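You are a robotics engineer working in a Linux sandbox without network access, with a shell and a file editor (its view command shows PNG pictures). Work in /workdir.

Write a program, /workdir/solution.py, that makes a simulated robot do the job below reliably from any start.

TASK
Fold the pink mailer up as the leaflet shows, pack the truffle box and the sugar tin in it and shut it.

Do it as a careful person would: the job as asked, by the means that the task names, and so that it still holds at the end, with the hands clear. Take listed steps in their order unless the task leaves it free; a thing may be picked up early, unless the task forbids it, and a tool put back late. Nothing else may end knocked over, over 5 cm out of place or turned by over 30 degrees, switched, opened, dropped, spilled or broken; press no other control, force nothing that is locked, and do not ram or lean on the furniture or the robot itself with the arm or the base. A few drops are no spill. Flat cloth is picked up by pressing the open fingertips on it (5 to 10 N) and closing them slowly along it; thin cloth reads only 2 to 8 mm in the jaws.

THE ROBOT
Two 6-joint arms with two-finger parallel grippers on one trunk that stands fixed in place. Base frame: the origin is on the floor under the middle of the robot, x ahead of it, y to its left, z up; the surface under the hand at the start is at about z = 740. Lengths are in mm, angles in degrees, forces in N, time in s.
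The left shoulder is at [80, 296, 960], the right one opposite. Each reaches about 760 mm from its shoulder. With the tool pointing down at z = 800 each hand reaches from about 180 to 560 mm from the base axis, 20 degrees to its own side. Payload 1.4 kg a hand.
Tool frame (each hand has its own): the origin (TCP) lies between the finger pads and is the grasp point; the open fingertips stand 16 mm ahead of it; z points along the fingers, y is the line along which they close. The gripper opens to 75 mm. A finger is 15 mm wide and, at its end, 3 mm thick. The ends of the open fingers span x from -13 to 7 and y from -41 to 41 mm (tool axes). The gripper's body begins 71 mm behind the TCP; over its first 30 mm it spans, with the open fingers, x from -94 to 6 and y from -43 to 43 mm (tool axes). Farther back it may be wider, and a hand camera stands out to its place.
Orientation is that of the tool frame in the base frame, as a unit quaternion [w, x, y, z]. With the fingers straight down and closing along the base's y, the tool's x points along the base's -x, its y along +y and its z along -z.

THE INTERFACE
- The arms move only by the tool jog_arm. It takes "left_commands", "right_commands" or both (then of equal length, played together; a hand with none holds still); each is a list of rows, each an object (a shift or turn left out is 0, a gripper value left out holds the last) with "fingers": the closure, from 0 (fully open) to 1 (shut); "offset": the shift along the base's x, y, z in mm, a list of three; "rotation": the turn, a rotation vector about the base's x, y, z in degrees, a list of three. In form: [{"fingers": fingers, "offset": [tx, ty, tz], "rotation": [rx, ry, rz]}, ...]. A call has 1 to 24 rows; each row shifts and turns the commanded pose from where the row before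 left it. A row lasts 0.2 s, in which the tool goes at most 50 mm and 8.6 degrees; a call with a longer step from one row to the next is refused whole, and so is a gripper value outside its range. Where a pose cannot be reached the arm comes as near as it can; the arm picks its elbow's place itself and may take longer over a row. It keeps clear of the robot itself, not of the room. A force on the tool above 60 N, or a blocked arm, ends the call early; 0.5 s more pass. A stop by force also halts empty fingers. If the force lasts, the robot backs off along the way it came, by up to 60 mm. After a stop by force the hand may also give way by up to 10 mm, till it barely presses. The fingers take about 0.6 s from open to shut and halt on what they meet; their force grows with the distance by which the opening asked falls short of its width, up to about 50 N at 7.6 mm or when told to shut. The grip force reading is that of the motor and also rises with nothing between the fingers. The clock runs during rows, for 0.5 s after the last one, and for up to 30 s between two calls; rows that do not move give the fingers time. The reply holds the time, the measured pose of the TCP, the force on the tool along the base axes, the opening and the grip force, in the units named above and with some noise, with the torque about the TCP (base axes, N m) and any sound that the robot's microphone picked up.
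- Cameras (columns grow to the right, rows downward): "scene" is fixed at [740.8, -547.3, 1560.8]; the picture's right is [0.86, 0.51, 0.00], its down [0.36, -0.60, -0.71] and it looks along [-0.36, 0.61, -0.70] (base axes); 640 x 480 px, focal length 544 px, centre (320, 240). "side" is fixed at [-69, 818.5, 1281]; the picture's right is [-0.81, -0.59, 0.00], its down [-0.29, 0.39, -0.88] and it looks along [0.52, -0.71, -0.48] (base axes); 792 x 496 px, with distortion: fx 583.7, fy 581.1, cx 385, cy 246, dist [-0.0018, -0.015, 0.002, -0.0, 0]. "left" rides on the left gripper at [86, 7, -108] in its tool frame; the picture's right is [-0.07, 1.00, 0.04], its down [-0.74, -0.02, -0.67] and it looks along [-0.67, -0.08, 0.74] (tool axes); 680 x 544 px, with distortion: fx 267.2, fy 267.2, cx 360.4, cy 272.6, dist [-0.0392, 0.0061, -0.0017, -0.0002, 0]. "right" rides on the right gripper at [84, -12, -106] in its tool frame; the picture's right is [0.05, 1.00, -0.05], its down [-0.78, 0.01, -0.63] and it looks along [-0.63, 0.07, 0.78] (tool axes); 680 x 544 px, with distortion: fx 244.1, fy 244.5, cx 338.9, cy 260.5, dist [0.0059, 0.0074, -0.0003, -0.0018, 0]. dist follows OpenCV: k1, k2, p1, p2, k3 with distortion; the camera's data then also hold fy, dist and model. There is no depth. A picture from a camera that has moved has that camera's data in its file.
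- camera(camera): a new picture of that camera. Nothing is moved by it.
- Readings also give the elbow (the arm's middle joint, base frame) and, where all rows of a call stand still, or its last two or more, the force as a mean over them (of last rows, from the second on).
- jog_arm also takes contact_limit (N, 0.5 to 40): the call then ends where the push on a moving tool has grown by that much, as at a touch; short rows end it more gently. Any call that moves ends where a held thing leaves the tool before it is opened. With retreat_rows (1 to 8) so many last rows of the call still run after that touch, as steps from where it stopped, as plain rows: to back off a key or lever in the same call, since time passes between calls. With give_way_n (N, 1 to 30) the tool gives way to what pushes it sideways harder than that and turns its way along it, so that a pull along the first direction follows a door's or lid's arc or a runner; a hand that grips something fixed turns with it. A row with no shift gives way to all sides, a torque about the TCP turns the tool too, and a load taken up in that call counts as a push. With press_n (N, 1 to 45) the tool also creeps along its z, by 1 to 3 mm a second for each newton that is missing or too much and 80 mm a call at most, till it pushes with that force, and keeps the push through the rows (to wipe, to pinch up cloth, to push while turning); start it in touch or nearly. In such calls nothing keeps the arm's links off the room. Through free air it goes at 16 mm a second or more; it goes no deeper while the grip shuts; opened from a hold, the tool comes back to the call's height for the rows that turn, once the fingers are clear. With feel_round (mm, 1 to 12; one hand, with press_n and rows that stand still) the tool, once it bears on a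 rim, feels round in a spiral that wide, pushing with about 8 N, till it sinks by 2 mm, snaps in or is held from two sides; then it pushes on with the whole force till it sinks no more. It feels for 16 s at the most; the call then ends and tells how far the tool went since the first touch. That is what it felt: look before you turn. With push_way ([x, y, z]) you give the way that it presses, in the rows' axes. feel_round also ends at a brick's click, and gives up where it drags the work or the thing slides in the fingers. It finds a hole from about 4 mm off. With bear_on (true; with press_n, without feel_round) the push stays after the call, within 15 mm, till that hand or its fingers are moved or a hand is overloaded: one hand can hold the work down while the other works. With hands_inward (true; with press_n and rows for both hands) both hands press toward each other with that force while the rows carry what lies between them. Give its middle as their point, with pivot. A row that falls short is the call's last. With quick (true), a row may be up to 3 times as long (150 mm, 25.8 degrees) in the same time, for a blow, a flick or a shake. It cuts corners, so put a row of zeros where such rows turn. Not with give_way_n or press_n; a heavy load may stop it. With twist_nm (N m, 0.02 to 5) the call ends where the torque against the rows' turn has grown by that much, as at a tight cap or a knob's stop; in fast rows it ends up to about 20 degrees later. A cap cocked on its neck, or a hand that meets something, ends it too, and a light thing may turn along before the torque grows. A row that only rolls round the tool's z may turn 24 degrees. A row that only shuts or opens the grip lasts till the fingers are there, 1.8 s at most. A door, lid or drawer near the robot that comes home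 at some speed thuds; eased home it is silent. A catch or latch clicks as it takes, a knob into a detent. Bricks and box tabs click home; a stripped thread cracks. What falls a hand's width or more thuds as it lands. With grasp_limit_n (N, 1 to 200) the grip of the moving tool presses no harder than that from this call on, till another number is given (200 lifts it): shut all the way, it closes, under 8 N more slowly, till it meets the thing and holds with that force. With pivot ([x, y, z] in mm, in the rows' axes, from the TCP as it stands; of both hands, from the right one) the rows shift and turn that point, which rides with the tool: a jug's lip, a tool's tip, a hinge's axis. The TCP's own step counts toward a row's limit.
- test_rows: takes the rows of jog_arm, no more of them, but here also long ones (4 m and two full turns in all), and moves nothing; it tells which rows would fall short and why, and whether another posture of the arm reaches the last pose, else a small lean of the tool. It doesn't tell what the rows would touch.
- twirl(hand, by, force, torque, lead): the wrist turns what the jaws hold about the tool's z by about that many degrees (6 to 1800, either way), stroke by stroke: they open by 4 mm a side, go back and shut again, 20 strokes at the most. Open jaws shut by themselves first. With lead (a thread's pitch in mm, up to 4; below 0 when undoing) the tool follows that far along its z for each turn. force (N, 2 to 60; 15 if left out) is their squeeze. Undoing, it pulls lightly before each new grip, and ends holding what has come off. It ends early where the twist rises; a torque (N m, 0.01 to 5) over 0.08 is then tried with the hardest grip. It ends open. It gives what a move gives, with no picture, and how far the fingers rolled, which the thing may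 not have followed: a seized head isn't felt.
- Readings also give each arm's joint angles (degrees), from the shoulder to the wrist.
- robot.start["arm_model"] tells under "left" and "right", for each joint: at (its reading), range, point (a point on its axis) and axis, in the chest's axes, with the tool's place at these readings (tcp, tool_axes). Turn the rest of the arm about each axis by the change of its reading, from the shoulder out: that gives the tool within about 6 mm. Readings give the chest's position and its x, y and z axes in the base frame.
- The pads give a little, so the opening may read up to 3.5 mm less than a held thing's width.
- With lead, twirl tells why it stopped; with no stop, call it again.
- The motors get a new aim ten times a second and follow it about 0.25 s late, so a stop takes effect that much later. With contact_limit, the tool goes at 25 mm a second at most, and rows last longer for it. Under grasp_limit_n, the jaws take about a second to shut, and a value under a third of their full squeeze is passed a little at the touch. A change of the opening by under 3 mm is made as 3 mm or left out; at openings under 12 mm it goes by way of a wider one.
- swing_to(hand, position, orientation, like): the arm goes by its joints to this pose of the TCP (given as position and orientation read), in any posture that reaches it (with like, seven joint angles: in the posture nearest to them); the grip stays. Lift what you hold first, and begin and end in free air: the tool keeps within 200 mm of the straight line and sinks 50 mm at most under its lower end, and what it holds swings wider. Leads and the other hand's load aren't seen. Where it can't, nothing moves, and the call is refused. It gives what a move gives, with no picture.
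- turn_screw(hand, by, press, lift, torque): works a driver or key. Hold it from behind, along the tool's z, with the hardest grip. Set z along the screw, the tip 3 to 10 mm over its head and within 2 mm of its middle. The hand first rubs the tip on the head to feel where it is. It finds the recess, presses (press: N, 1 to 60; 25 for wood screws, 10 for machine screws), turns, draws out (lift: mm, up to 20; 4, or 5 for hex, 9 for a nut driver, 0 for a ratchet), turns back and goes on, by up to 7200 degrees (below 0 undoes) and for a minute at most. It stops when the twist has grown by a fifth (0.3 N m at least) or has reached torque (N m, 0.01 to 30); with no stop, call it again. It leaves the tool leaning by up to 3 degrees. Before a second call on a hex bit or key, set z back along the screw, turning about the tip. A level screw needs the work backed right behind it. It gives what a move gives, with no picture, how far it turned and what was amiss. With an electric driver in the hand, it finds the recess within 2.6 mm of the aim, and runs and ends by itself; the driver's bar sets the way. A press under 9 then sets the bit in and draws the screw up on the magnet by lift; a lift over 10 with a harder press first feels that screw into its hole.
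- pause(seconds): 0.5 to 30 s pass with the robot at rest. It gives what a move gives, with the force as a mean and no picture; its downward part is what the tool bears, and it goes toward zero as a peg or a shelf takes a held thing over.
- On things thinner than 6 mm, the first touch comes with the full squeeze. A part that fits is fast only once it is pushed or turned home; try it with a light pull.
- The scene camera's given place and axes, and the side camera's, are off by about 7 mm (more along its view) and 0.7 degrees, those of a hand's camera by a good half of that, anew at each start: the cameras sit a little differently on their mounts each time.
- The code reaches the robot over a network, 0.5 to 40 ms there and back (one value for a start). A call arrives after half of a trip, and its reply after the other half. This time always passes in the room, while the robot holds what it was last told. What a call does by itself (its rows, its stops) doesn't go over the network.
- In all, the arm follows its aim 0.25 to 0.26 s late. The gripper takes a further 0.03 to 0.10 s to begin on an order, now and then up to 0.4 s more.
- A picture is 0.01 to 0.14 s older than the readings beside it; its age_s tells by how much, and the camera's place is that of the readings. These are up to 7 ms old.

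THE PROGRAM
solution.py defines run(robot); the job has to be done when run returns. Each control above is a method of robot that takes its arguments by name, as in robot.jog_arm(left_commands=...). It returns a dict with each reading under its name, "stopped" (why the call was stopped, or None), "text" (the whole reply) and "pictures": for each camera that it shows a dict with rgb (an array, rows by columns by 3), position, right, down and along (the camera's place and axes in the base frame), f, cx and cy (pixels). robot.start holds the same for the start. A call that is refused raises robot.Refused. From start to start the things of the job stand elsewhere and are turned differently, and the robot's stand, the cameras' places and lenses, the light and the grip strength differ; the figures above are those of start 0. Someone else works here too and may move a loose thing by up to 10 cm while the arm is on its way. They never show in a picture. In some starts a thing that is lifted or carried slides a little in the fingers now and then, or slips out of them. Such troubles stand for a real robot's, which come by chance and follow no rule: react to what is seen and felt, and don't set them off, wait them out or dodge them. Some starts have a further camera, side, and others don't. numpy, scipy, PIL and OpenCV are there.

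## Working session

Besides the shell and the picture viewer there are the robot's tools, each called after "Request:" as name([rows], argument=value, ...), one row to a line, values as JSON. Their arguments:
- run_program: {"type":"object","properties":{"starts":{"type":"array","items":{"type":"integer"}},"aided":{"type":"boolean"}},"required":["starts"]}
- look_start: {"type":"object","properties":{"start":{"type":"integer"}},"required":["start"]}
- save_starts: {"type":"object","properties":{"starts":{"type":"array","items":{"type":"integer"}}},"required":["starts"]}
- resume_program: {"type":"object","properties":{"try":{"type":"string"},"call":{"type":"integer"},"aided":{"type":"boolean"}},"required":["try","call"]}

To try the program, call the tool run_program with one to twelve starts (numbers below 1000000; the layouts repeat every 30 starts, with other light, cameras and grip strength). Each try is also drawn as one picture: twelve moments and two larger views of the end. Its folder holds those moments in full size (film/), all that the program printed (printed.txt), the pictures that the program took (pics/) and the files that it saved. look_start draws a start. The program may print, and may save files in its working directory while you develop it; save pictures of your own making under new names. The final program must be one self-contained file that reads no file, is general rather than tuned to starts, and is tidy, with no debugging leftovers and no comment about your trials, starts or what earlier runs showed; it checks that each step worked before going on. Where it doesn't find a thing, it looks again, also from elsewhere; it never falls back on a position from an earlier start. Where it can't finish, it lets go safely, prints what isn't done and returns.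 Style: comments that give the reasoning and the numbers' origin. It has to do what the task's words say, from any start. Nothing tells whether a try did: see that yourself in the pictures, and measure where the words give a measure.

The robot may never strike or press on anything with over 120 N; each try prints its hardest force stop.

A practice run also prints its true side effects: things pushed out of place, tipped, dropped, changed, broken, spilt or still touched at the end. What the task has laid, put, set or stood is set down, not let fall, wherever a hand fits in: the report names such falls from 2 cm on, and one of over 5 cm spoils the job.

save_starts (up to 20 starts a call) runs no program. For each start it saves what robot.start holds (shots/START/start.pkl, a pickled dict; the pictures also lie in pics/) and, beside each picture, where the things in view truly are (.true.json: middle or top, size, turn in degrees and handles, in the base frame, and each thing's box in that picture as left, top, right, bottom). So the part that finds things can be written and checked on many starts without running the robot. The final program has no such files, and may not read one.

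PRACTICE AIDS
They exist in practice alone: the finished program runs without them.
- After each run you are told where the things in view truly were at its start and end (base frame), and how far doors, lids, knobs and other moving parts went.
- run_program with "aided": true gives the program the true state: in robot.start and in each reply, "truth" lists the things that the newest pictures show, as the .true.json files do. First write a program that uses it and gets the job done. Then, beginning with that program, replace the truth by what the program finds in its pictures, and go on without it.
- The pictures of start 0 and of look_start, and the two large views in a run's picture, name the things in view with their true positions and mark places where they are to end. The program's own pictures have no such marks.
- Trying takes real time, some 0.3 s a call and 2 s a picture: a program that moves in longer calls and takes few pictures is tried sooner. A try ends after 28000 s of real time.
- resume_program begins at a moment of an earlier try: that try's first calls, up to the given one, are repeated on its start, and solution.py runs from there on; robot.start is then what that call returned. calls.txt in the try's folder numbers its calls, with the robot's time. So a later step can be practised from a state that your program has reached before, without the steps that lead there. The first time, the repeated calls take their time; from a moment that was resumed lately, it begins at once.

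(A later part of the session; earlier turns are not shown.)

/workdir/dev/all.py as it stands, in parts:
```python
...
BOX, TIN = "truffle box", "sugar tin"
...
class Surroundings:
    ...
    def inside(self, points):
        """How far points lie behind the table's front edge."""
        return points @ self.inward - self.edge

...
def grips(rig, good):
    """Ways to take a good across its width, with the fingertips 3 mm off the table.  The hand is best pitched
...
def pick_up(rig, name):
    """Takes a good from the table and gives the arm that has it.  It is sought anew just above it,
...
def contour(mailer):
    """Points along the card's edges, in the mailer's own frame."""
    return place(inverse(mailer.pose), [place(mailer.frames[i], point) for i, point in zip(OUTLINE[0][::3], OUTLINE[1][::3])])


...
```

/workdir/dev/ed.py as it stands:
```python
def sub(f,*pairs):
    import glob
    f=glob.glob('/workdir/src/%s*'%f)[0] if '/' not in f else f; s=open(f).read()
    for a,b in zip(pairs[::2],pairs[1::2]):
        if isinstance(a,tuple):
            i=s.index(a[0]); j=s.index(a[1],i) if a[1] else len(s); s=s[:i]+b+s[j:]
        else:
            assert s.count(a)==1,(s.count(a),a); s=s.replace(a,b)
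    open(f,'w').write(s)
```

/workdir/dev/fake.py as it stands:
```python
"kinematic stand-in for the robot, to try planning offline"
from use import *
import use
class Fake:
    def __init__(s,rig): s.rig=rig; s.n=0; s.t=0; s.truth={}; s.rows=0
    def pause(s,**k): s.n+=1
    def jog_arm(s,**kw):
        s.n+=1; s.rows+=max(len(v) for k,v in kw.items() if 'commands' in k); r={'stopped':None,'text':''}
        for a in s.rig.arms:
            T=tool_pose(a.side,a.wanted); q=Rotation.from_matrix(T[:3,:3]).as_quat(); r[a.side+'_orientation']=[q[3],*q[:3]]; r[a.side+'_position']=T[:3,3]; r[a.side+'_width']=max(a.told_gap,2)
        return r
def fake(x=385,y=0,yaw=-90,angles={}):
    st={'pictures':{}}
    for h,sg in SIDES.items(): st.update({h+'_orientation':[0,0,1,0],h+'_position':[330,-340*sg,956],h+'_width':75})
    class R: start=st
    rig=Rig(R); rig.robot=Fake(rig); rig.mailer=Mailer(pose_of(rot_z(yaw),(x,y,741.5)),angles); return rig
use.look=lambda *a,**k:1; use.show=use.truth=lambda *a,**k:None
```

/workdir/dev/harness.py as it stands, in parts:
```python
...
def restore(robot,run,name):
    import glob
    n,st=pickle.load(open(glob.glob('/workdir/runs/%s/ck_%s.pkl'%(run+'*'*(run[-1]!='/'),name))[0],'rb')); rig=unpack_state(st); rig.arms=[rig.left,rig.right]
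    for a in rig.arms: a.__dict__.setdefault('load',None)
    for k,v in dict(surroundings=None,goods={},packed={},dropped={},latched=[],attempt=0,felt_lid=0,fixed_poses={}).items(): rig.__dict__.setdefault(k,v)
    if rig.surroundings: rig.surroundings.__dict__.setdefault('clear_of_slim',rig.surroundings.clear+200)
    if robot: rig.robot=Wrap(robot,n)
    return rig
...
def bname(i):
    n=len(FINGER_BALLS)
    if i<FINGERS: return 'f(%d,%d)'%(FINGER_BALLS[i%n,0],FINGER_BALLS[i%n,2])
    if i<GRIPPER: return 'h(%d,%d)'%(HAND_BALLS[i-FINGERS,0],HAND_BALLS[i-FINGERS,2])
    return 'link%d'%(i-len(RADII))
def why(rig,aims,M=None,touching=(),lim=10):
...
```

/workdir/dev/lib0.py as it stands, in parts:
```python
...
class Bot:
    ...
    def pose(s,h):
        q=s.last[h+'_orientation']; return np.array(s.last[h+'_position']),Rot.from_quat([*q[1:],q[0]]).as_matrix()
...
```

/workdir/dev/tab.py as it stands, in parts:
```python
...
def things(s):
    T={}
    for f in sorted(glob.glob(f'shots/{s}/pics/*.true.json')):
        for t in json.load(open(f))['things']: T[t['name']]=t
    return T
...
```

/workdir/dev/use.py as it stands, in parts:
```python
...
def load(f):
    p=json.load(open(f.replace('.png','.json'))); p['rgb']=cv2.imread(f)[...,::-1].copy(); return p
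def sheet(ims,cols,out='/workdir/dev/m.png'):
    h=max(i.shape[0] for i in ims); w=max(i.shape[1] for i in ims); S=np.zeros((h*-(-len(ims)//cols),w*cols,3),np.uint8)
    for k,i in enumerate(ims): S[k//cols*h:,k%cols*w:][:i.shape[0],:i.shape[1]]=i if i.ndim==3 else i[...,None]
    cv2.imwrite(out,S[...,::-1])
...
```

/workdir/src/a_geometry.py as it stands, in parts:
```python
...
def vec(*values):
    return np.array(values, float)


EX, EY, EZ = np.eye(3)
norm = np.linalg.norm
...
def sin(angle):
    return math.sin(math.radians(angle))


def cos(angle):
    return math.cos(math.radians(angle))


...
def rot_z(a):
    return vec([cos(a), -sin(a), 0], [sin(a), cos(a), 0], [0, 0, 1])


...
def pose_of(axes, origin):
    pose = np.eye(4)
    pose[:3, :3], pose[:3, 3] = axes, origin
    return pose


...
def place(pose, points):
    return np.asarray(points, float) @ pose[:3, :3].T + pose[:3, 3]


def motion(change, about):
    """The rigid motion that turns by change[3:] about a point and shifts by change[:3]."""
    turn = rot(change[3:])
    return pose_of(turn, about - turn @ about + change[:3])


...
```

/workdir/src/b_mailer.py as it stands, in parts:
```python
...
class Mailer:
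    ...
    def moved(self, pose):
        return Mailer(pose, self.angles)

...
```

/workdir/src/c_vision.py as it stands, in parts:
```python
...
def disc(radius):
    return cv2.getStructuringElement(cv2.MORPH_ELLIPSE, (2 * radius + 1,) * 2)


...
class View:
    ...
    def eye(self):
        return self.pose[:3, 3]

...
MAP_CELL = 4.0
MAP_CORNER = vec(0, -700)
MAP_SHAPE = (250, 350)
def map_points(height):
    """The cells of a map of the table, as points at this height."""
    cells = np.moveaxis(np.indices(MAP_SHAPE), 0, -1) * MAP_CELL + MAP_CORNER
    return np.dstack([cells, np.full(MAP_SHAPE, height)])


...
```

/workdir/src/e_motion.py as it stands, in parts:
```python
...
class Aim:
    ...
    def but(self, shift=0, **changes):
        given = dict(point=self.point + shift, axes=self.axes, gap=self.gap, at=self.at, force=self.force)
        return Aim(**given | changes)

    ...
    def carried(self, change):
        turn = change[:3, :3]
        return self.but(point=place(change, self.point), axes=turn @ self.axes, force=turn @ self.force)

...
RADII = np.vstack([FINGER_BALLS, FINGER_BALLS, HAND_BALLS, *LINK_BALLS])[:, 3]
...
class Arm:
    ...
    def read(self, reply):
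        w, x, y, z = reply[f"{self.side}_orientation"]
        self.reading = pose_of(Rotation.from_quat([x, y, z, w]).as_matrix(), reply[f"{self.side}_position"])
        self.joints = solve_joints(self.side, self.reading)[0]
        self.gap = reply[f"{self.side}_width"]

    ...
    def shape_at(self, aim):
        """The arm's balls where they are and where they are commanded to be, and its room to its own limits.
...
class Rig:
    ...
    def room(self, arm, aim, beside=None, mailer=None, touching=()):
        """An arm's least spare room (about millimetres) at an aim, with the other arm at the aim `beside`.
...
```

View /workdir/dev/m.png

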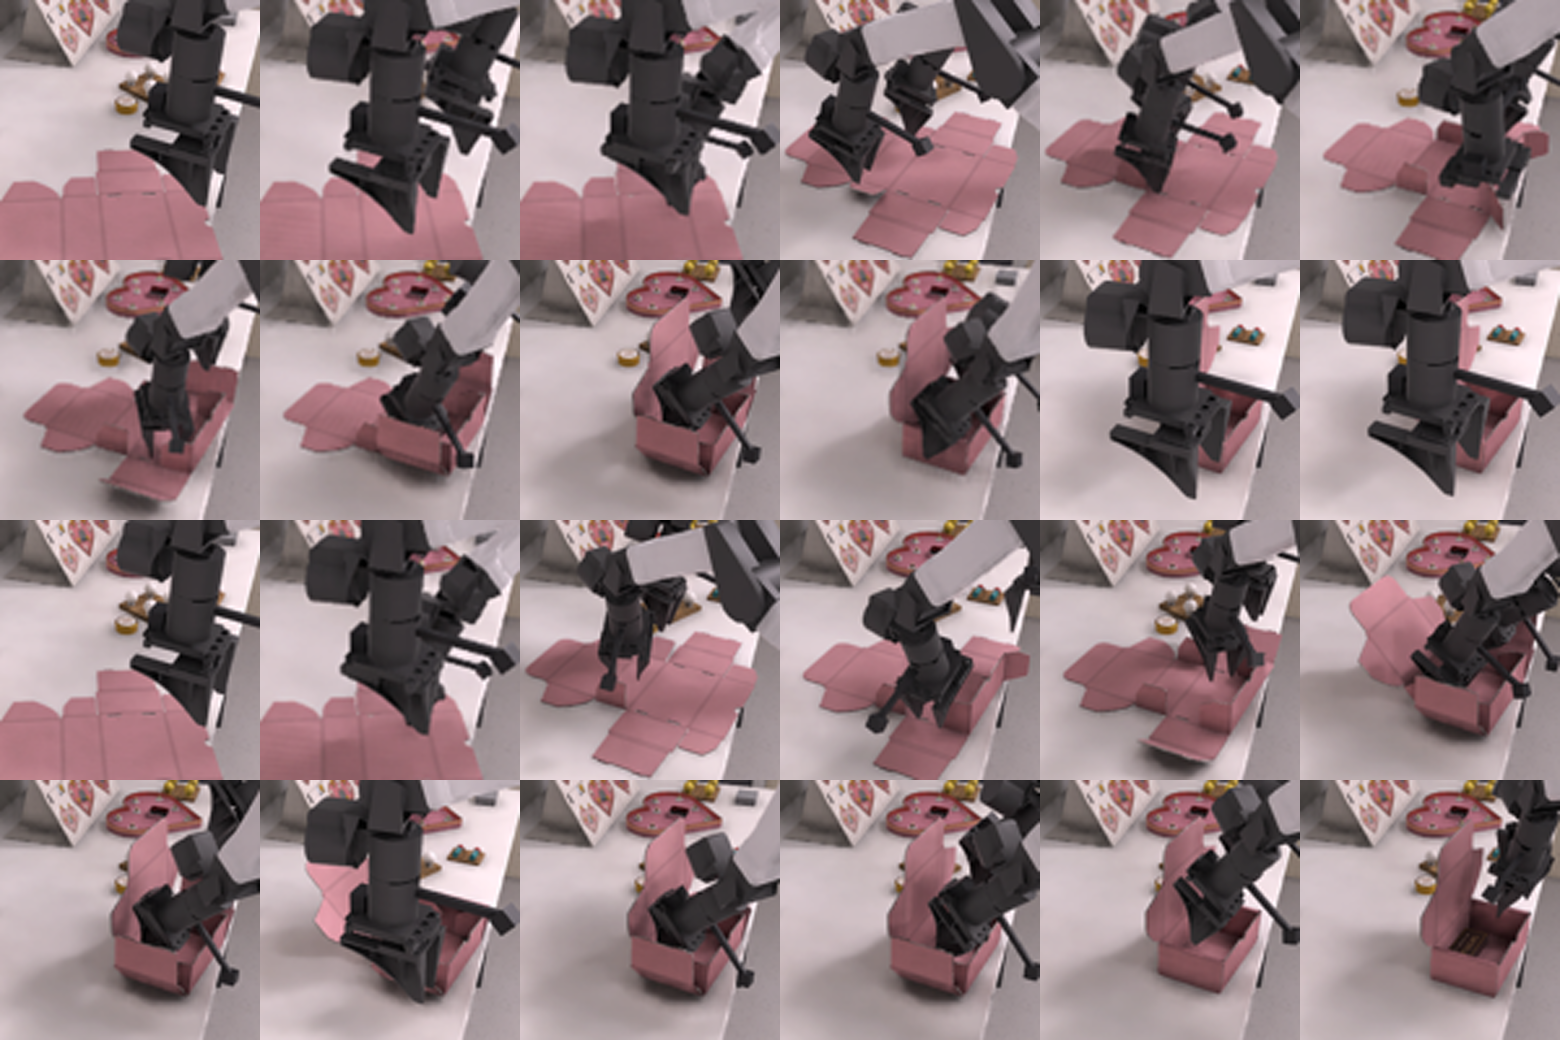

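```bash
cd /workdir/dev; sed -n 150,200p /workdir/runs/155_start206/log.txt | cut -c1-200; cat > t.py <<'EOF'
from fake import *
rig=restore(None,'155_start206/','ptb'); rig.robot=Fake(rig)
g=rig.goods[TIN]; print(g.middle,g.size)
g=rig.goods[TIN]=g.carried(pose_of(np.eye(3),(676-g.middle[0],-207-g.middle[1],0)))
rig.mailer=rig.mailer.moved(pose_of(rot_z(-93),(440,-1,rig.mailer.middle[2])))
S=rig.surroundings
def sur(arm,aim):
    c=arm.shape_at(aim)[0]; d=S.room(c)-RADII-5; return '%.0f sur %s %s'%(d.min(),bname(d.argmin()),c[d.argmin()])
for arm,aim in grips(rig,g):
    if arm.side=='right': print('%.0f'%rig.room(arm,aim,touching=[TIN]), why(rig,{arm:aim}), sur(arm,aim))
im=np.dstack([(S.clear==0)*255,(S.clear_of_slim==0)*255,(S.inside(map_points(0))<0)*120]).astype(np.uint8)
im=cv2.resize(im,None,fx=3,fy=3,interpolation=0)
def px(p): return tuple(int(v) for v in ((p[:2]-MAP_CORNER)/MAP_CELL*3)[::-1])
for p in [*g.corners,*place(rig.mailer.pose,contour(rig.mailer))]: cv2.circle(im,px(p),1,(0,255,255),-1)
cv2.imwrite('m.png',im[::-1,::-1])
EOF
python t.py
```

```text
#386 look lr [434.3 4.2] -91.7 fw=88(-0) bw=45(+0) row=50(-1) riw=109(+1)
== close the right side 1
 travel l -5 ends 27 15 at 39/40 14 r rfe h(90,-116); 15 l own [-23 65 34 77 1 -21]
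#391 look lr [434.3 3.8] -91.6 bw=45(+0)
 #392 near r [-1.3 0.2 10.5] err [-1.3 0.2 0. ] push [-0.1 0.1 -0.2] w 39.8
 #393 hold r [1.3 0.2 1.4] err [0. 0.4 -0.1] push [0. -0.1 -2.9] w 39.8
 #394 hold r [-1.1 1.7 4.4] err [-2.4 1.9 2.9] push [0.1 -0.3 -12.8] w 39.8
 #397 l [-45.7 7.1 44.4] err [-0.7 0.1 -0.6] push [-0.1 -0.3 -7.1] w 2.0
 #398 TRUE [435, 5, 740] -92 fw=88 bw=45 lfe=88 lbe=90 low=49 lwt=3 liw=32 rfe=88 rbe=87 row=51 riw=70
 #401 l [-44.1 22.1 46.6] err [0.9 1.1 1.6] push [0.1 0.3 -7.6] w 2.2
 #402 TRUE [435, 5, 740] -92 fw=88 bw=88 lfe=88 lbe=90 low=49 lwt=3 liw=32 rfe=88 rbe=87
#405 look r [434.5 3.6] -91.9 bw=88(+0)
back wall 87.8107859058508
 #406 TRUE [435, 5, 740] -92 fw=88 bw=88 lfe=88 lbe=90 low=49 lwt=3 liw=32 rfe=88 rbe=87 row=51 rwt=38 riw=71
 room 3 set_up
 ('0', '-4 l lbe f(-1,14)') [-45.3 20.6] [-0. 7.6 -6.5]
#411 look r [433.7 5.3] -92.1 row=51(-0)
 #413 r [87.2 6. 17.6] err [1. 0. -1.3] push [-0. -0.4 -1.3] w 8.4
 #414 TRUE [434, 6, 740] -92 fw=88 bw=88 lfe=88 lbe=90 low=49 lwt=3 liw=32 rfe=90 rbe=90 row=90 rwt=59 riw=121
 #416 TRUE [434, 5, 740] -92 fw=88 bw=88 lfe=88 lbe=90 low=49 lwt=3 liw=32 rfe=90 rbe=90 row=90 rwt=69 riw=109
 #419 TRUE [434, 6, 740] -92 fw=88 bw=88 lfe=88 lbe=90 low=49 lwt=3 liw=32 rfe=90 rbe=90 row=90 rwt=69 riw=110
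 #420 r [75.4 -41.6 71.1] err [0.4 -3.6 2.6] push [-0.3 3. -44.7] w 15.4
 #421 TRUE [434, 6, 740] -92 fw=88 bw=88 lfe=88 lbe=90 low=49 lwt=3 liw=32 rfe=90 rbe=90 row=90 rwt=69 riw=110
 #422 TRUE [434, 6, 740] -92 fw=88 bw=88 lfe=88 lbe=90 low=49 lwt=3 liw=32 rfe=90 rbe=90 row=90 rwt=69 riw=110
stopped in row 4 (right hand): the held thing left the tool; the commanded pose is now the measured one [-0.6, -0.4, 0.2] [-0.1, 0.5, -0.9]
 #425 heard: click, click
 #426 TRUE [436, 6, 740] -91 fw=88 bw=88 lfe=88 lbe=89 low=49 lwt=3 liw=32 rfe=90 rbe=90 row=90 rwt=85 riw=95
 #427 r [74.5 -37.4 69.1] err [-1. 0.6 0.6] push [0.4 1.2 -42.2] w 14.3
 #428 TRUE [436, 6, 740] -91 fw=88 bw=88 lfe=88 lbe=89 low=49 lwt=3 liw=32 rfe=90 rbe=90 row=90 rwt=95 riw=85
#433 look rl [435.3 4.9] -90.9 l=-3(+0)
 #434 TRUE [437, 6, 740] -91 fw=88 lfe=88 lbe=90 low=49 lwt=3 liw=32 rfe=90 rbe=90 row=90 rwt=95 riw=85
== close the left side 0
 room 3 set_up
 ('0', '-3 r riw f(2,-4); -3 r rwt f(-4,-48); -3 r row f(-30,-22)') [94.8 -34. ] [0. 6.4 -7.7]
#439 look lr [435.4 3.6] -90.8 low=48(-2)
 #440 near r [95.7 -40.6 96.9] err [0.9 -0.8 -3. ] push [0.4 0.1 1.8] w 44.0
 #441 hold r [94.2 -33.1 72.3] err [0.3 0.1 0.3] push [0.1 0.8 -3.2] w 8.8
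 #442 hold r [93.3 -31.8 73.9] err [-0.6 1.4 1.9] push [0.4 0. -12.3] w 8.8
 #444 l [-86.2 7.5 27.3] err [-0.1 1.5 8.4] push [1.4 3.7 -8.7] w 9.7
 #445 TRUE [437, 6, 740] -91 bw=88 lfe=90 lbe=90 low=90 lwt=50 liw=127 rfe=90 rbe=90 row=90 rwt=94 riw=87
 #447 TRUE [438, 6, 740] -91 fw=88 bw=88 lfe=90 lbe=90 low=90 lwt=59 liw=120 rfe=90 rbe=90 row=90 rwt=94 riw=87
 #450 TRUE [438, 6, 740] -91 fw=88 bw=88 lfe=91 lbe=91 low=90 lwt=69 liw=109 rfe=90 rbe=90 row=90 rwt=94 riw=87
 #451 l [-74.8 -40.7 68.6] err [0.2 -2.7 0.1] push [0.3 1.7 -41.2] w 15.4
 #452 TRUE [438, 6, 740] -91 fw=88 bw=88 lfe=91 lbe=91 low=90 lwt=69 liw=109 rfe=90 rbe=90 row=90 rwt=94 riw=87
 #453 TRUE [438, 6, 740] -91 fw=88 bw=88 lfe=91 lbe=91 low=90 lwt=69 liw=109 rfe=90 rbe=90 row=90 rwt=94 riw=87
stopped in row 4 (left hand): the held thing left the tool; the commanded pose is now the measured one [-1.0, -0.4, 0.2] [0.5, 0.4, 1.1]
 #457 TRUE [440, 4, 740] -91 fw=88 bw=88 lfe=91 lbe=91 low=90 lwt=69 liw=108 rfe=90 rbe=90 row=90 rwt=94 riw=87
 #458 l [-74.5 -37.1 69.7] err [1.1 0.9 1.2] push [0.3 1.8 -43.1] w 15.0
 #459 TRUE [440, 4, 740] -92 fw=89 bw=88 lfe=91 lbe=91 low=90 lwt=69 liw=108 rfe=90 rbe=90 row=90 rwt=94 riw=87
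 #460 TRUE [440, 4, 740] -92 fw=89 bw=88 lfe=91 lbe=91 low=90 lwt=69 liw=108 rfe=90 rbe=90 row=90 rwt=94 riw=87
stopped in row 4 (left hand): the held thing left the tool; the commanded pose is now the measured one [0.0, 0.5, -0.3] [1.1, 0.5, 0.1]
[ 627.1 -197.8  747.1] [52.7 52.7 19.1]
-68 -68 r own [ 8 82 22 56  2 -3] -14 sur f(-1,-33) [ 635.  -260.   787.5]
-70 -70 r own [  7  82  22  58  12 -28] -16 sur f(-4,-48) [ 649.4 -261.8  801.4]
-70 -70 r own [ 9 82 22 58 -7 21] -13 sur f(-41,-32) [ 646.4 -263.6  800.9]
-77 -77 r own [  6  82  22  64  19 -53] -16 sur f(-4,-48) [ 655.4 -252.8  800.4]
-77 -77 r own [ 10  82  22  64 -15  46]; 5 r rlw h(90,-116) -11 sur f(-30,-22) [ 607.2 -260.9  786. ]
-90 -90 r own [  6  82  22  75  24 -85] -9 sur f(-4,-48) [ 645.5 -233.5  798.7]
-90 -90 r own [ 10  82  22  75 -20  78] -8 sur f(-46,-37) [ 650.1 -232.8  805.1]
-16 -1 r own [ 8 83 22 47  2 -3] -16 sur f(-4,-48) [ 658.7 -258.7  801. ]
-55 -55 r own [  6  82  22  50  15 -27] -14 sur f(-2,-38) [ 676.1 -258.4  791.5]
-55 -55 r own [ 10  82  22  50 -11  21] -16 sur f(-4,-48) [ 630.4 -248.6  800.6]
-66 -66 r own [  4  82  22  58  26 -53] -16 sur f(-4,-48) [ 672.6 -255.4  799.3]
-66 -66 r own [ 11  82  22  58 -22  46] -8 sur f(-30,-22) [ 624.  -254.4  789.8]
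-88 -88 r own [  3  82  22  74  32 -87] -13 sur f(-4,-48) [ 648.3 -237.5  796.8]
-88 -88 r own [ 12  82  22  74 -28  80] -2 sur f(-46,-37) [ 651.1 -227.   809.1]
-85 -85 r own [ 8 82 22 64  2 -3] -14 sur f(-46,-37) [ 647.8 -257.6  801.4]
-86 -86 r own [  8  81  22  65   8 -28] -14 sur f(-46,-37) [ 659.4 -236.7  801.3]
-86 -86 r own [ 8 81 22 65 -4 21] -14 sur f(-1,-33) [ 584.7 -260.1  786.3]
-88 -88 r own [  8  81  22  69  13 -52] -16 sur f(-4,-48) [ 637.6 -251.3  800.6]
-88 -88 r own [ 8 81 22 69 -9 46]; -7 r rlw h(90,-116) -12 sur f(-35,-27) [ 591.6 -269.3  788. ]
-92 -92 r own [  8  81  22  76  16 -83] -4 sur f(-4,-48) [ 641.3 -229.7  800. ]
-92 -92 r own [  8  81  22  76 -12  76] -11 sur f(-46,-37) [ 647.5 -238.1  800.3]
-16  -16 sur f(-4,-48) [ 653.  -259.5  797.3]
-12  -12 sur h(90,-116) [ 554. -288.  793.]
-15  -15 sur f(-4,-48) [ 633.  -244.9  797.3]
-56 -56 r own [  2  83  22  52  33 -52] -24 sur h(90,-116) [ 587.3 -332.7  792.5]
-56 -56 r own [ 13  83  22  52 -29  46] -12 sur f(-35,-27) [ 639.6 -248.   799.9]
-87 -87 r own [  1  83  22  74  40 -89] -27 sur h(90,-116) [ 598.1 -356.1  789.8]
-87 -87 r own [ 14  83  22  74 -36  82] 4 sur f(-41,-32) [ 649.3 -220.1  804.7]
```

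View /workdir/dev/m.png

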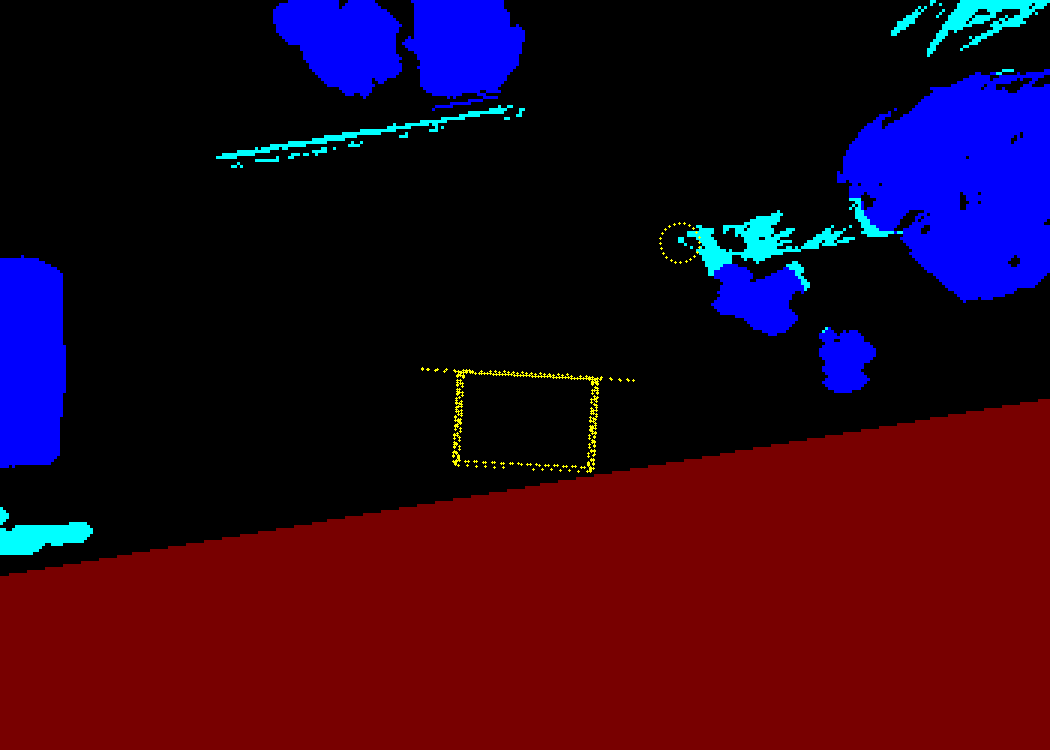

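```bash
cd /workdir/dev; sed -n 200,240p /workdir/runs/155_start206/log.txt | cut -c1-200; ls ../shots | sort -n | tr '\n' ' '; echo; ls ../runs/*/ck_cls.pkl | sed 's/.*runs.//; s/.ck.*//' | tr '\n' ' '; python - <<'EOF'
from use import *
import glob,json
for t in json.load(open(sorted(glob.glob('/workdir/shots/26/pics/*scene*.true.json'))[0]))['things']:
    if 'mailer' not in t['name']: print(t)
EOF
```

```text
stopped in row 4 (left hand): the held thing left the tool; the commanded pose is now the measured one [0.0, 0.5, -0.3] [1.1, 0.5, 0.1]
 #464 TRUE [442, 2, 740] -92 fw=88 bw=88 lfe=92 lbe=92 low=90 lwt=69 liw=106 rfe=90 rbe=90 row=90 rwt=94 riw=87
 #466 l [-73.5 -34.2 70.4] err [2.6 3.8 1.9] push [0.4 1.5 -44.9] w 15.4
 #467 TRUE [442, 2, 740] -92 fw=89 bw=88 lfe=92 lbe=92 low=90 lwt=69 liw=107 rfe=90 rbe=90 row=90 rwt=94 riw=87
 #468 TRUE [442, 2, 740] -92 fw=89 bw=88 lfe=92 lbe=92 low=90 lwt=69 liw=107 rfe=90 rbe=90 row=90 rwt=94 riw=87
stopped in row 4 (left hand): the held thing left the tool; the commanded pose is now the measured one [0.5, -0.2, -0.1] [0.4, -0.9, 0.6]
 #471 heard: click, click
 #472 TRUE [444, 2, 740] -92 fw=88 bw=88 lfe=90 lbe=90 low=90 lwt=86 liw=94 rfe=90 rbe=90 row=90 rwt=94 riw=87
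 #474 l [-73.8 -32.2 67.9] err [2.8 5.8 -0.6] push [0.3 -0.1 -44.8] w 12.8
 #475 TRUE [444, 2, 740] -92 fw=89 bw=88 lfe=90 lbe=90 low=90 lwt=94 liw=86 rfe=90 rbe=90 row=90 rwt=93 riw=87
#481 look lr [442.2 1.6] -91.7 l=-1(-1)
 #482 TRUE [444, 2, 740] -92 lfe=90 lbe=90 low=90 lwt=94 liw=86 rfe=90 rbe=90 row=90 rwt=92 riw=87
route [(array([426., 0.]), -90)]
#485 look l [441.1 0.8] -91.7
#491 look l [421.3 2.2] -89.1 fw=85(-4)
== pack the truffle box 0
truffle box [465.1 481.8 748.6] [463.4 479.7 748.8] [107. 46.9 22.4]
 #495 l [-479.6 45.6 8.9] err [-2.7 -4. -2.1] push [-0.4 -0.1 1. ] w 70.4
width 48.4
load [-0.3 -4.5 5.6] [-0.3 -0. 5.6]
 room 2 set_up
 ('7', '2 l fw h(-6,-68); 4 r rwt f(5,14); 5 r riw f(5,14)') [88. -22.] [-8.2 -0. -5.7]
#504 look lr [420.4 2. ] -89.4
 #505 near r [87.6 -23.4 77.8] err [-0.4 -1.4 0.6] push [1. -0.3 2.5] w 44.2
 #506 hold r [88.5 -21.9 69.4] err [0.1 -1.3 -0.6] push [0.9 -0.4 -0.9] w 44.2
 #507 hold r [86.4 -20.5 72.9] err [-2. 0.1 2.9] push [0.8 -0.5 -17. ] w 44.2
load [-0.3 -0. 5.6] [-0.3 0. 5.6]
 #509 l [-1.1 12.5 19.4] err [-1.1 -5.5 -0.6] push [1.4 1.2 -3.9] w 48.4
 #510 TRUE [421, 2, 740] -89 fw=89 bw=89 lfe=90 lbe=90 low=90 lwt=94 liw=86 rbe=90 row=90 rwt=95 riw=86
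 #512 TRUE [421, 2, 740] -89 fw=89 bw=89 lfe=90 lbe=90 low=90 lwt=94 liw=86 rbe=90 row=90 rwt=95 riw=86
 #513 l [1.8 5.8 13.4] err [1.8 1.7 3.4] push [0.7 2.3 -2.4] w 0.0
share 0.57
#517 look lr [420.9 1.3] -89.5
 #518 TRUE [422, 2, 740] -89 fw=89 bw=89 lfe=90 lwt=93 liw=86 rfe=90 rbe=90 row=90 rwt=95 riw=86
0 1 2 3 4 5 6 7 8 9 10 11 12 13 14 15 16 17 18 19 20 21 22 23 24 25 26 27 28 29 31 33 34 56 58 59 
103_start13 104_start13 104_start19 104_start4 104_start5 108_start3 111_start6 111_start8 111_start9 112_start0 112_start10 112_start11 112_start2 112_start8 113_start12 113_start14 114_start15 114_start8 117_start17 117_start18 117_start20 117_start23 117_start24 117_start25 118_start31 118_start33 118_start34 118_start56 118_start58 118_start59 121_start35 121_start36 121_start37 121_start39 121_start58 122_start43 122_start47 122_start49 122_start52 122_start55 122_start57 122_start75 122_start76 123_start51 124_start105 124_start30 124_start32 124_start40 124_start41 124_start44 124_start61 124_start63 124_start64 124_start68 124_start81 133_start16 133_start26 133_start28 133_start29 133_start48 133_start50 133_start53 133_start54 133_start62 133_start72 142_start60 142_start65 142_start66 142_start67 142_start69 142_start70 142_start91 142_start93 142_start94 150_start54 151_start102 151_start108 151_start111 151_start135 151_start71 151_start73 151_start74 151_start77 151_start79 151_start82 151_start85 151_start87 155_start206 {'name': 'truffle box', 'centre': [465.0, 480.0, 749.0], 'size': [113.0, 49.0, 21.0], 'yaw': -118.0, 'tilt': 0, 'foot_top_z': [738.0, 759.0], 'box': [260, 130, 294, 172]}
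{'name': 'sugar tin', 'centre': [625.0, -194.0, 748.0], 'size': [50.0, 50.0, 20.0], 'yaw': -128.0, 'tilt': 0, 'foot_top_z': [738.0, 759.0], 'box': [408, 389, 437, 420]}
{'name': 'battery', 'centre': [497.0, -422.0, 753.0], 'size': [50.0, 14.0, 14.0], 'yaw': -87.0, 'tilt': 3, 'foot_top_z': [746.0, 761.0]}
{'name': 'battery rest', 'centre': [518.0, -421.0, 746.0], 'size': [60.0, 80.0, 16.0], 'yaw': -87.0, 'tilt': 0, 'foot_top_z': [738.0, 754.0]}
{'name': 'battery', 'centre': [539.0, -420.0, 753.0], 'size': [50.0, 14.0, 14.0], 'yaw': -87.0, 'tilt': 3, 'foot_top_z': [746.0, 761.0]}
```

```bash
cd /workdir/dev; cat > mc.py <<'EOF'
"moved goods: how often the planner finds a way, and how near it truly comes to things"
from fake import *
G=use.__dict__
part=int(sys.argv[1]); N=int(sys.argv[2])
runs={}
for f in sorted(glob.glob('/workdir/runs/1[2-9]*/ck_cls.pkl')):
    r=f.split('/')[-2]; runs[int(r.split('start')[1])%30]=r
def boxes(s):
    out={}
    for k in (s,s+30):
        for f in glob.glob(f'/workdir/shots/{k}/pics/*.true.json'):
            for t in json.load(open(f))['things']:
                if 'mailer' not in t['name'] and t['name'] not in (BOX,TIN): out[(t['name'],round(t['centre'][0]),round(t['centre'][1]))]=t
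        if out: break
    return list(out.values())
def tdist(B,P,dz):
    d=np.full(len(P),999.)
    for t in B:
        L=np.abs((P-t['centre']-dz*EZ)@rot_z(t['yaw']))-np.array(t['size'])/2
        d=np.minimum(d,norm(np.maximum(L,0),axis=1)+np.minimum(L.max(1),0))
    return d
G['debug']=lambda *a:None; G['explain']=G['explain_travel']=lambda *a:None
tot=bad=0
for s,r in sorted(runs.items())[part::2]:
    rng=np.random.default_rng(s); B=boxes(s); res=[]
    for name in (BOX,TIN):
        n=0
        for _ in range(100):
            rig=restore(None,r+'/','cls'); rig.robot=Fake(rig); rig.leeway=0; g=rig.goods[name]
            dz=rig.mailer.middle[2]-things(s)['pink mailer']['centre'][2]
            a=rng.uniform(0,360); d=rng.uniform(40,100)
            g=g.carried(motion(vec(d*cos(a),d*sin(a),0,0,0,rng.uniform(-20,20)),g.middle))
            if tdist(B,g.corners,dz).min()<8 or rig.surroundings.inside(g.corners).min()<10 or np.abs(g.corners[:,1]).min()<150: continue
            rig.goods[name]=g; n+=1; worst=[99]; pulls=0
            if hasattr(rig.surroundings,'free'): rig.surroundings.free(g)
            mv=rig.move
            def spy(arm,*aims,**k):
                for x in aims: worst.append((tdist(B,arm.shape_at(x)[0],dz)-RADII).min())
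                mv(arm,*aims,**k)
            rig.move=spy
            class Done(Exception): pass
            def view(arm): raise Done(arm)
            rig.view=view; out='FAIL'
            for att in range(5):
                rig.attempt=att
                try: pick_up(rig,name)
                except Done as e:
                    arm=e.args[0]; spy(arm,arm.aim.but(-50*EZ)); out='ok'+(str(att) if att else ''); break
                except Trouble as t:
                    out='FAIL(%s)'%str(t)[-8:]
                    if hasattr(G.get('Trouble'),'x') or 'NoRoom' not in G: break
                    rig.leeway+=G['LEEWAY_STEP']
            moved=norm(rig.goods[name].middle-g.middle)
            gd=min(tdist(B,g.corners+(rig.goods[name].middle-g.middle)*k,dz).min() for k in (.5,1))
            tot+=1; bad+=out[0]=='F'
            if out!='ok' or min(worst)<2 or gd<0: res.append('%s(%d,%d) %s pull%d true%.0f/%.0f'%(name[-3:],*g.middle[:2],out,moved,min(worst),gd))
            if n==N: break
    print(s,r,len(B),res,flush=True)
print(bad,'of',tot)
EOF
(timeout 550 python mc.py 0 6 > o1.txt 2>&1 &); timeout 550 python mc.py 1 6 > o2.txt 2>&1; sleep 10; cat o1.txt o2.txt
```

```text
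0 142_start60 3 ['box(437,586) FAIL( no room) pull0 true99/824', 'tin(535,-283) FAIL( no room) pull0 true99/80']
2 133_start62 11 []
4 142_start94 0 []
6 142_start66 7 ['tin(538,-385) FAIL( no room) pull0 true99/34']
8 124_start68 4 ['box(533,505) FAIL( no room) pull0 true99/145']
10 142_start70 5 []
12 151_start102 0 ['box(418,388) FAIL( no room) pull0 true99/999']
14 151_start74 4 []
16 133_start16 3 []
18 151_start108 12 []
20 133_start50 6 []
22 151_start82 12 []
24 150_start54 5 ['tin(632,-253) FAIL( no room) pull0 true99/27', 'tin(623,-270) FAIL( no room) pull0 true99/13', 'tin(628,-262) FAIL( no room) pull0 true99/20']
26 155_start206 3 ['tin(699,-239) FAIL( no room) pull0 true99/181', 'tin(674,-212) FAIL( no room) pull0 true99/186', 'tin(615,-247) FAIL( no room) pull0 true99/127']
28 133_start28 12 []
11 of 180
1 142_start91 5 ['tin(410,-395) FAIL( no room) pull0 true99/780']
3 142_start93 11 []
5 142_start65 1 []
7 142_start67 8 ['box(630,287) FAIL( no room) pull0 true99/756', 'box(673,285) FAIL( no room) pull0 true99/777']
9 142_start69 11 ['tin(585,-563) FAIL( no room) pull0 true99/101']
11 151_start71 4 []
13 151_start73 11 []
15 151_start135 4 []
17 151_start77 4 ['box(599,330) FAIL( no room) pull0 true99/150']
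19 151_start79 8 []
21 151_start111 5 []
23 133_start53 0 []
25 151_start85 2 []
27 151_start87 8 ['box(427,504) FAIL( no room) pull0 true99/835', 'box(417,486) FAIL( no room) pull0 true99/819']
29 133_start29 6 ['box(593,534) FAIL( no room) pull0 true99/258', 'box(604,573) FAIL( no room) pull0 true99/269', 'box(633,569) FAIL( no room) pull0 true99/297']
10 of 180
```

```bash
cd /workdir/dev; cat > t.py <<'EOF'
import glob,pickle,json,collections
O=collections.defaultdict(dict)
def add(s,t):
    if 'mailer' not in t['name'] and t['name'] not in ('truffle box','sugar tin'):
        if not any(k[0]==t['name'] and abs(k[1]-t['centre'][0])+abs(k[2]-t['centre'][1])<14 for k in O[s%30]): O[s%30][(t['name'],t['centre'][0],t['centre'][1])]=t
for f in glob.glob('/workdir/shots/*/pics/*.true.json'):
    for t in json.load(open(f))['things']: add(int(f.split('/')[3]),t)
for f in glob.glob('/workdir/runs/1[2-9]*/look*.pkl'):
    try: d=pickle.load(open(f,'rb'))
    except Exception: continue
    for t in d['truth'].values(): add(int(f.split('/')[3].split('start')[1]),t)
pickle.dump({s:list(v.values()) for s,v in O.items()},open('things.pkl','wb'))
for s in sorted(O): print(s,dict(collections.Counter(k[0] for k in O[s])))
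print({t['name']:(t['size'],t['foot_top_z']) for t in O[18].values()})
EOF
time python t.py
```

```text
0 {'battery': 2, 'battery rest': 1, 'white globe': 2}
1 {'copper post': 4, 'napkin holder': 1, 'white globe': 1}
2 {'battery': 2, 'battery rest': 1, 'copper post': 3, 'white globe': 4, 'globe holder': 1}
3 {'copper post': 4, 'battery': 2, 'battery rest': 1, 'white globe': 3, 'napkin holder': 1}
4 {'white globe': 1, 'battery': 1}
5 {'copper post': 1}
6 {'battery': 2, 'battery rest': 1, 'white globe': 3, 'marquee heart': 1}
7 {'white globe': 4, 'battery': 2, 'battery rest': 1, 'globe holder': 1, 'copper post': 1}
8 {'copper post': 4, 'white globe': 2, 'globe holder': 1}
9 {'copper post': 4, 'battery': 2, 'battery rest': 1, 'napkin holder': 1, 'white globe': 3}
10 {'copper post': 4, 'napkin holder': 1, 'white globe': 1}
11 {'copper post': 4, 'white globe': 4, 'globe holder': 1, 'battery': 1}
13 {'copper post': 4, 'battery': 2, 'battery rest': 1, 'marquee heart': 1, 'napkin holder': 1, 'white globe': 3}
14 {'copper post': 1, 'battery': 2, 'battery rest': 1, 'white globe': 2}
15 {'copper post': 4, 'battery': 2, 'battery rest': 1}
16 {'battery': 2, 'battery rest': 1, 'white globe': 1}
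17 {'battery': 2, 'battery rest': 1, 'copper post': 1}
18 {'battery': 2, 'battery rest': 1, 'copper post': 4, 'white globe': 4, 'globe holder': 1}
19 {'battery': 2, 'battery rest': 1, 'white globe': 4, 'globe holder': 1, 'copper post': 1}
20 {'battery': 2, 'battery rest': 1, 'white globe': 2, 'marquee heart': 1}
21 {'copper post': 4, 'napkin holder': 1}
22 {'copper post': 4, 'white globe': 3, 'battery': 2, 'battery rest': 1, 'globe holder': 1, 'napkin holder': 1}
23 {'leaflet': 1, 'white globe': 3}
24 {'battery': 2, 'battery rest': 1, 'white globe': 2}
25 {'white globe': 2}
26 {'battery': 2, 'battery rest': 1, 'white globe': 3}
27 {'white globe': 4, 'battery': 2, 'battery rest': 1, 'globe holder': 1, 'leaflet': 1, 'copper post': 1}
28 {'copper post': 4, 'napkin holder': 1, 'battery': 2, 'battery rest': 1, 'white globe': 4, 'globe holder': 1}
29 {'battery': 2, 'battery rest': 1, 'copper post': 4, 'white globe': 3, 'globe holder': 1, 'napkin holder': 1}
{'battery': ([47.0, 14.0, 14.0], [739.0, 754.0]), 'battery rest': ([56.0, 75.0, 15.0], [732.0, 747.0]), 'copper post': ([20.0, 20.0, 62.0], [732.0, 794.0]), 'white globe': ([28.0, 28.0, 38.0], [738.0, 776.0]), 'globe holder': ([98.0, 98.0, 11.0], [732.0, 744.0])}
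real	0m5.967s
user	0m0.883s
sys	0m2.647s
```

```bash
cd /workdir/dev; cat > t.py <<'EOF'
from fake import *
G=use.__dict__
cases=[]
for l in (open('o1.txt').read()+open('o2.txt').read()).split('\n'):
    for m in re.finditer(r'(box|tin)\((-?\d+),(-?\d+)\) FAIL',l): cases.append((l.split()[1],BOX if m[1]=='box' else TIN,int(m[2]),int(m[3])))
TH=pickle.load(open('things.pkl','rb')); ims=[]
for r,name,x,y in cases:
    rig=restore(None,r+'/','cls'); g=rig.goods[name]; g0=g; g=g.carried(pose_of(np.eye(3),(x-g.middle[0],y-g.middle[1],0))); S=rig.surroundings
    im=np.dstack([(S.inside(map_points(0))<0)*120,(S.clear_of_slim==0)*160,(S.clear==0)*200]).astype(np.uint8)
    im=cv2.resize(im,None,fx=3,fy=3,interpolation=0)
    def px(p): return tuple(int(v) for v in ((np.array(p[:2])-MAP_CORNER)/MAP_CELL*3)[::-1])
    for p in [*g.corners,*place(rig.mailer.pose,contour(rig.mailer))]: cv2.circle(im,px(p),1,(255,255,0),-1)
    for p in g0.corners: cv2.circle(im,px(p),1,(100,100,100),-1)
    for t in TH.get(int(r.split('start')[1])%30,[]):
        c=[px(t['centre']+rot_z(t['yaw'])@(np.array(t['size'])/2*(a,b,0))) for a,b in((1,1),(1,-1),(-1,-1),(-1,1))]; cv2.polylines(im,[np.array(c)],True,(255,255,255))
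    im=np.pad(im,((150,150),(150,150),(0,0))); c=px((x,y)); im=im[c[1]+20:c[1]+260,c[0]+30:c[0]+270][::-1,::-1].copy()
    cv2.putText(im,r,(3,14),0,.5,(255,255,255)); im[-1]=im[:,-1]=255; ims.append(im)
sheet(ims,6)
EOF
python t.py
```

```text
(no output)
```

View /workdir/dev/m.png

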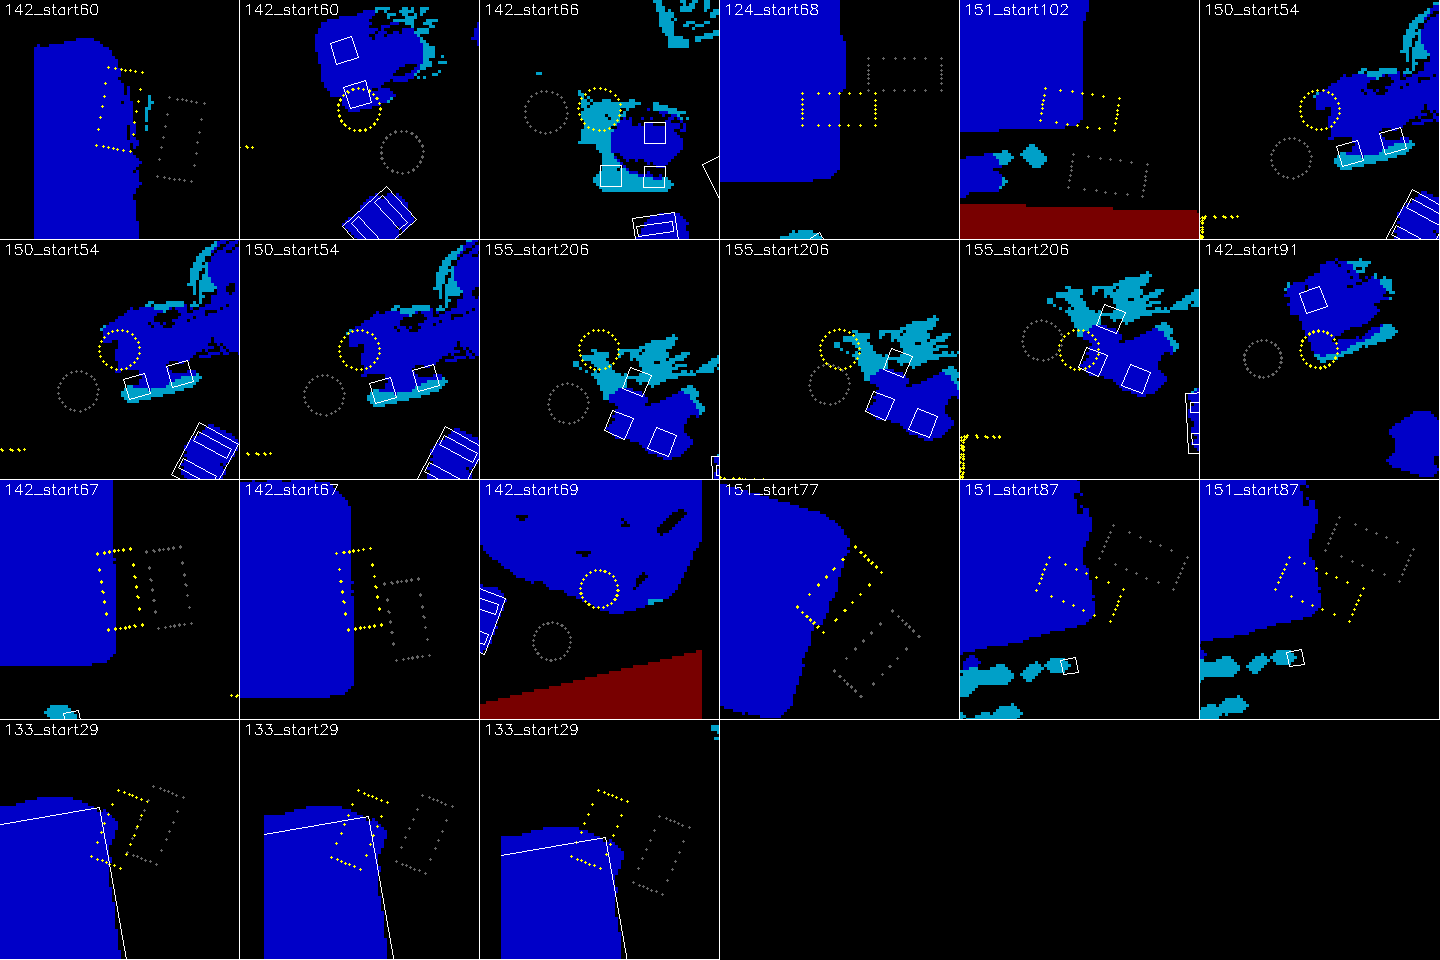

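```bash
cd /workdir/dev; cat > p.py <<'EOF'
from ed import sub
sub('f_', '''        things |= edges & np.isin(labels, near[sizes[near, cv2.CC_STAT_WIDTH] * MAP_CELL > 150])
        for good in goods:
            things[cdist(points.reshape(-1, 3), good.corners).min(1).reshape(MAP_SHAPE) < 22] = 0
        slim = things * (1 - cv2.dilate(cv2.erode(things, disc(6)), disc(11)))
        self.clear, self.clear_of_slim = (cv2.distanceTransform(1 - mask, cv2.DIST_L2, 5) * MAP_CELL
                                          for mask in (things, slim))
''', '''        self.things = things | edges & np.isin(labels, near[sizes[near, cv2.CC_STAT_WIDTH] * MAP_CELL > 150])
        self.leave_out(goods, 22)

    def leave_out(self, goods, margin):
        """The things' heights smear their outlines.  Where a good is seen to lie, the table is free."""
        cells = map_points(self.level).reshape(-1, 3)
        for good in goods:
            covered = np.r_[good.corners, (good.corners + good.pose[:3, 3]) / 2]
            near = cdist(cells, covered) < np.repeat((margin, good.size[1] / 3), len(good.corners))
            self.things[near.any(1).reshape(MAP_SHAPE)] = 0
        slim = self.things * (1 - cv2.dilate(cv2.erode(self.things, disc(6)), disc(11)))
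        self.clear, self.clear_of_slim = (cv2.distanceTransform(1 - mask, cv2.DIST_L2, 5) * MAP_CELL
                                          for mask in (self.things, slim))
''')
EOF
grep -n "def pull_nearer" -A62 ../src/j1_goods.py
```

```text
47:def pull_nearer(rig, good):
48-    """Draws a good that no hand can take toward a handier place, with the fingertips on its top.  A hand reaches
49-    farthest when it leans well back with its camera to the side."""
50-    arm = nearest_arms(rig, good.middle)[0]
51-    homeward, onward = (unit((point - good.middle) * (1, 1, 0)) for point in (arm_root(arm.side), handy_place(arm)))
52-    touches = [Aim(place(good.pose, good.size[2] * EZ), tool_axes(heading(homeward) + turn, lean * way), 0,
53-                   force=-3.5 * EZ)
54-               for way in (homeward, onward, EX) for lean in (28, 40, 52, 62) for turn in (0, 50, -50, 90, -90)]
55-    ways = [length * rot_z(turn) @ onward for length in (90, 50) for turn in (0, 25, -25, 50, -50, 75, -75)]
56-
57-    def room_of(option):
58-        press, way = option
59-        for share in (0.5, 1):
60-            corners = good.corners + share * way
61-            yield min(rig.surroundings.distance(corners).min(), rig.mailer.distance(corners).min(),
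62-                      rig.surroundings.inside(corners).min()) - 10 * share
63-        yield from (rig.room(arm, aim, touching=[good.name]) for aim in (press.slack(30 * EZ), press, press.but(way)))
64-
65-    press, way = choose(itertools.product(touches, ways), room_of, enough=12)
66-    rig.bring({arm: press.slack(30 * EZ)})
67-    rig.move(arm, press.slack(), press, press.but(way), press.slack(way), press.slack(way + 40 * EZ), speed=10)
68-    rig.goods[good.name] = good.carried(pose_of(np.eye(3), way))
69-
70-
71-def pick_up(rig, name):
72-    """Takes a good from the table and gives the arm that has it.  It is sought anew just above it,
73-    since someone may have moved it."""
74-    def hover(arm, grip):
75-        if norm(change_between(arm.aim.pose, grip.but(50 * EZ).pose)) > 30:
76-            rig.bring({arm: grip.but(50 * EZ)})
77-
78-    for _ in range(8):
79-        good = rig.goods[name]
80-        try:
81-            arm, grip = choose(grips(rig, good),
82-                               lambda way: (rig.room(way[0], way[1].but(up * EZ), touching=[name]) for up in (0, 50)))
83-        except Trouble:
84-            pull_nearer(rig, good)
85-            continue
86-        hover(arm, grip)
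87-        seen = find_good([rig.view(arm)], name, rig.table)
88-        debug(name, good.middle, seen and seen.middle, seen and seen.size)
89-        if not seen:
90-            seek(rig, name, good.middle)
91-        seen = rig.goods[name] = seen or rig.goods[name]
92-        turn = wrap(2 * (heading(seen.pose[:, 0]) - heading(good.pose[:, 0]))) / 2 * (name == BOX)
93-        if norm(seen.middle - good.middle) > 12 or abs(turn) > 8:
94-            continue
95-        grip = grip.but(point=(*seen.middle[:2], grip.point[2]), axes=rot_z(turn) @ grip.axes)
96-        hover(arm, grip)
97-        rig.move(arm, grip.but(35 * EZ), grip, speed=12)
98-        show(rig, arm)
99-        if arm.point[2] < grip.point[2] + 8:  # or else a finger has landed on something
100-            rig.move(arm, grip.but(gap=0), rest=6, grasp_limit_n=GRIP_FORCE[name])
101-            debug("width", arm.gap)
102-            if abs(arm.gap - seen.size[1]) < 8:
103-                size = seen.size * (arm.gap + 1) / seen.size[1]
104-                arm.load = Good(name, size, inverse(arm.pose) @ rig.goods.pop(name).pose)
105-                arm.taken_at = grip.but(gap=arm.gap)
106-                rig.move(arm, arm.taken_at.but(25 * EZ), speed=15)
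107-                check_load(rig, arm)
108-                return arm
109-        rig.move(arm, grip, grip, grip.but(50 * EZ), grasp_limit_n=200)
```

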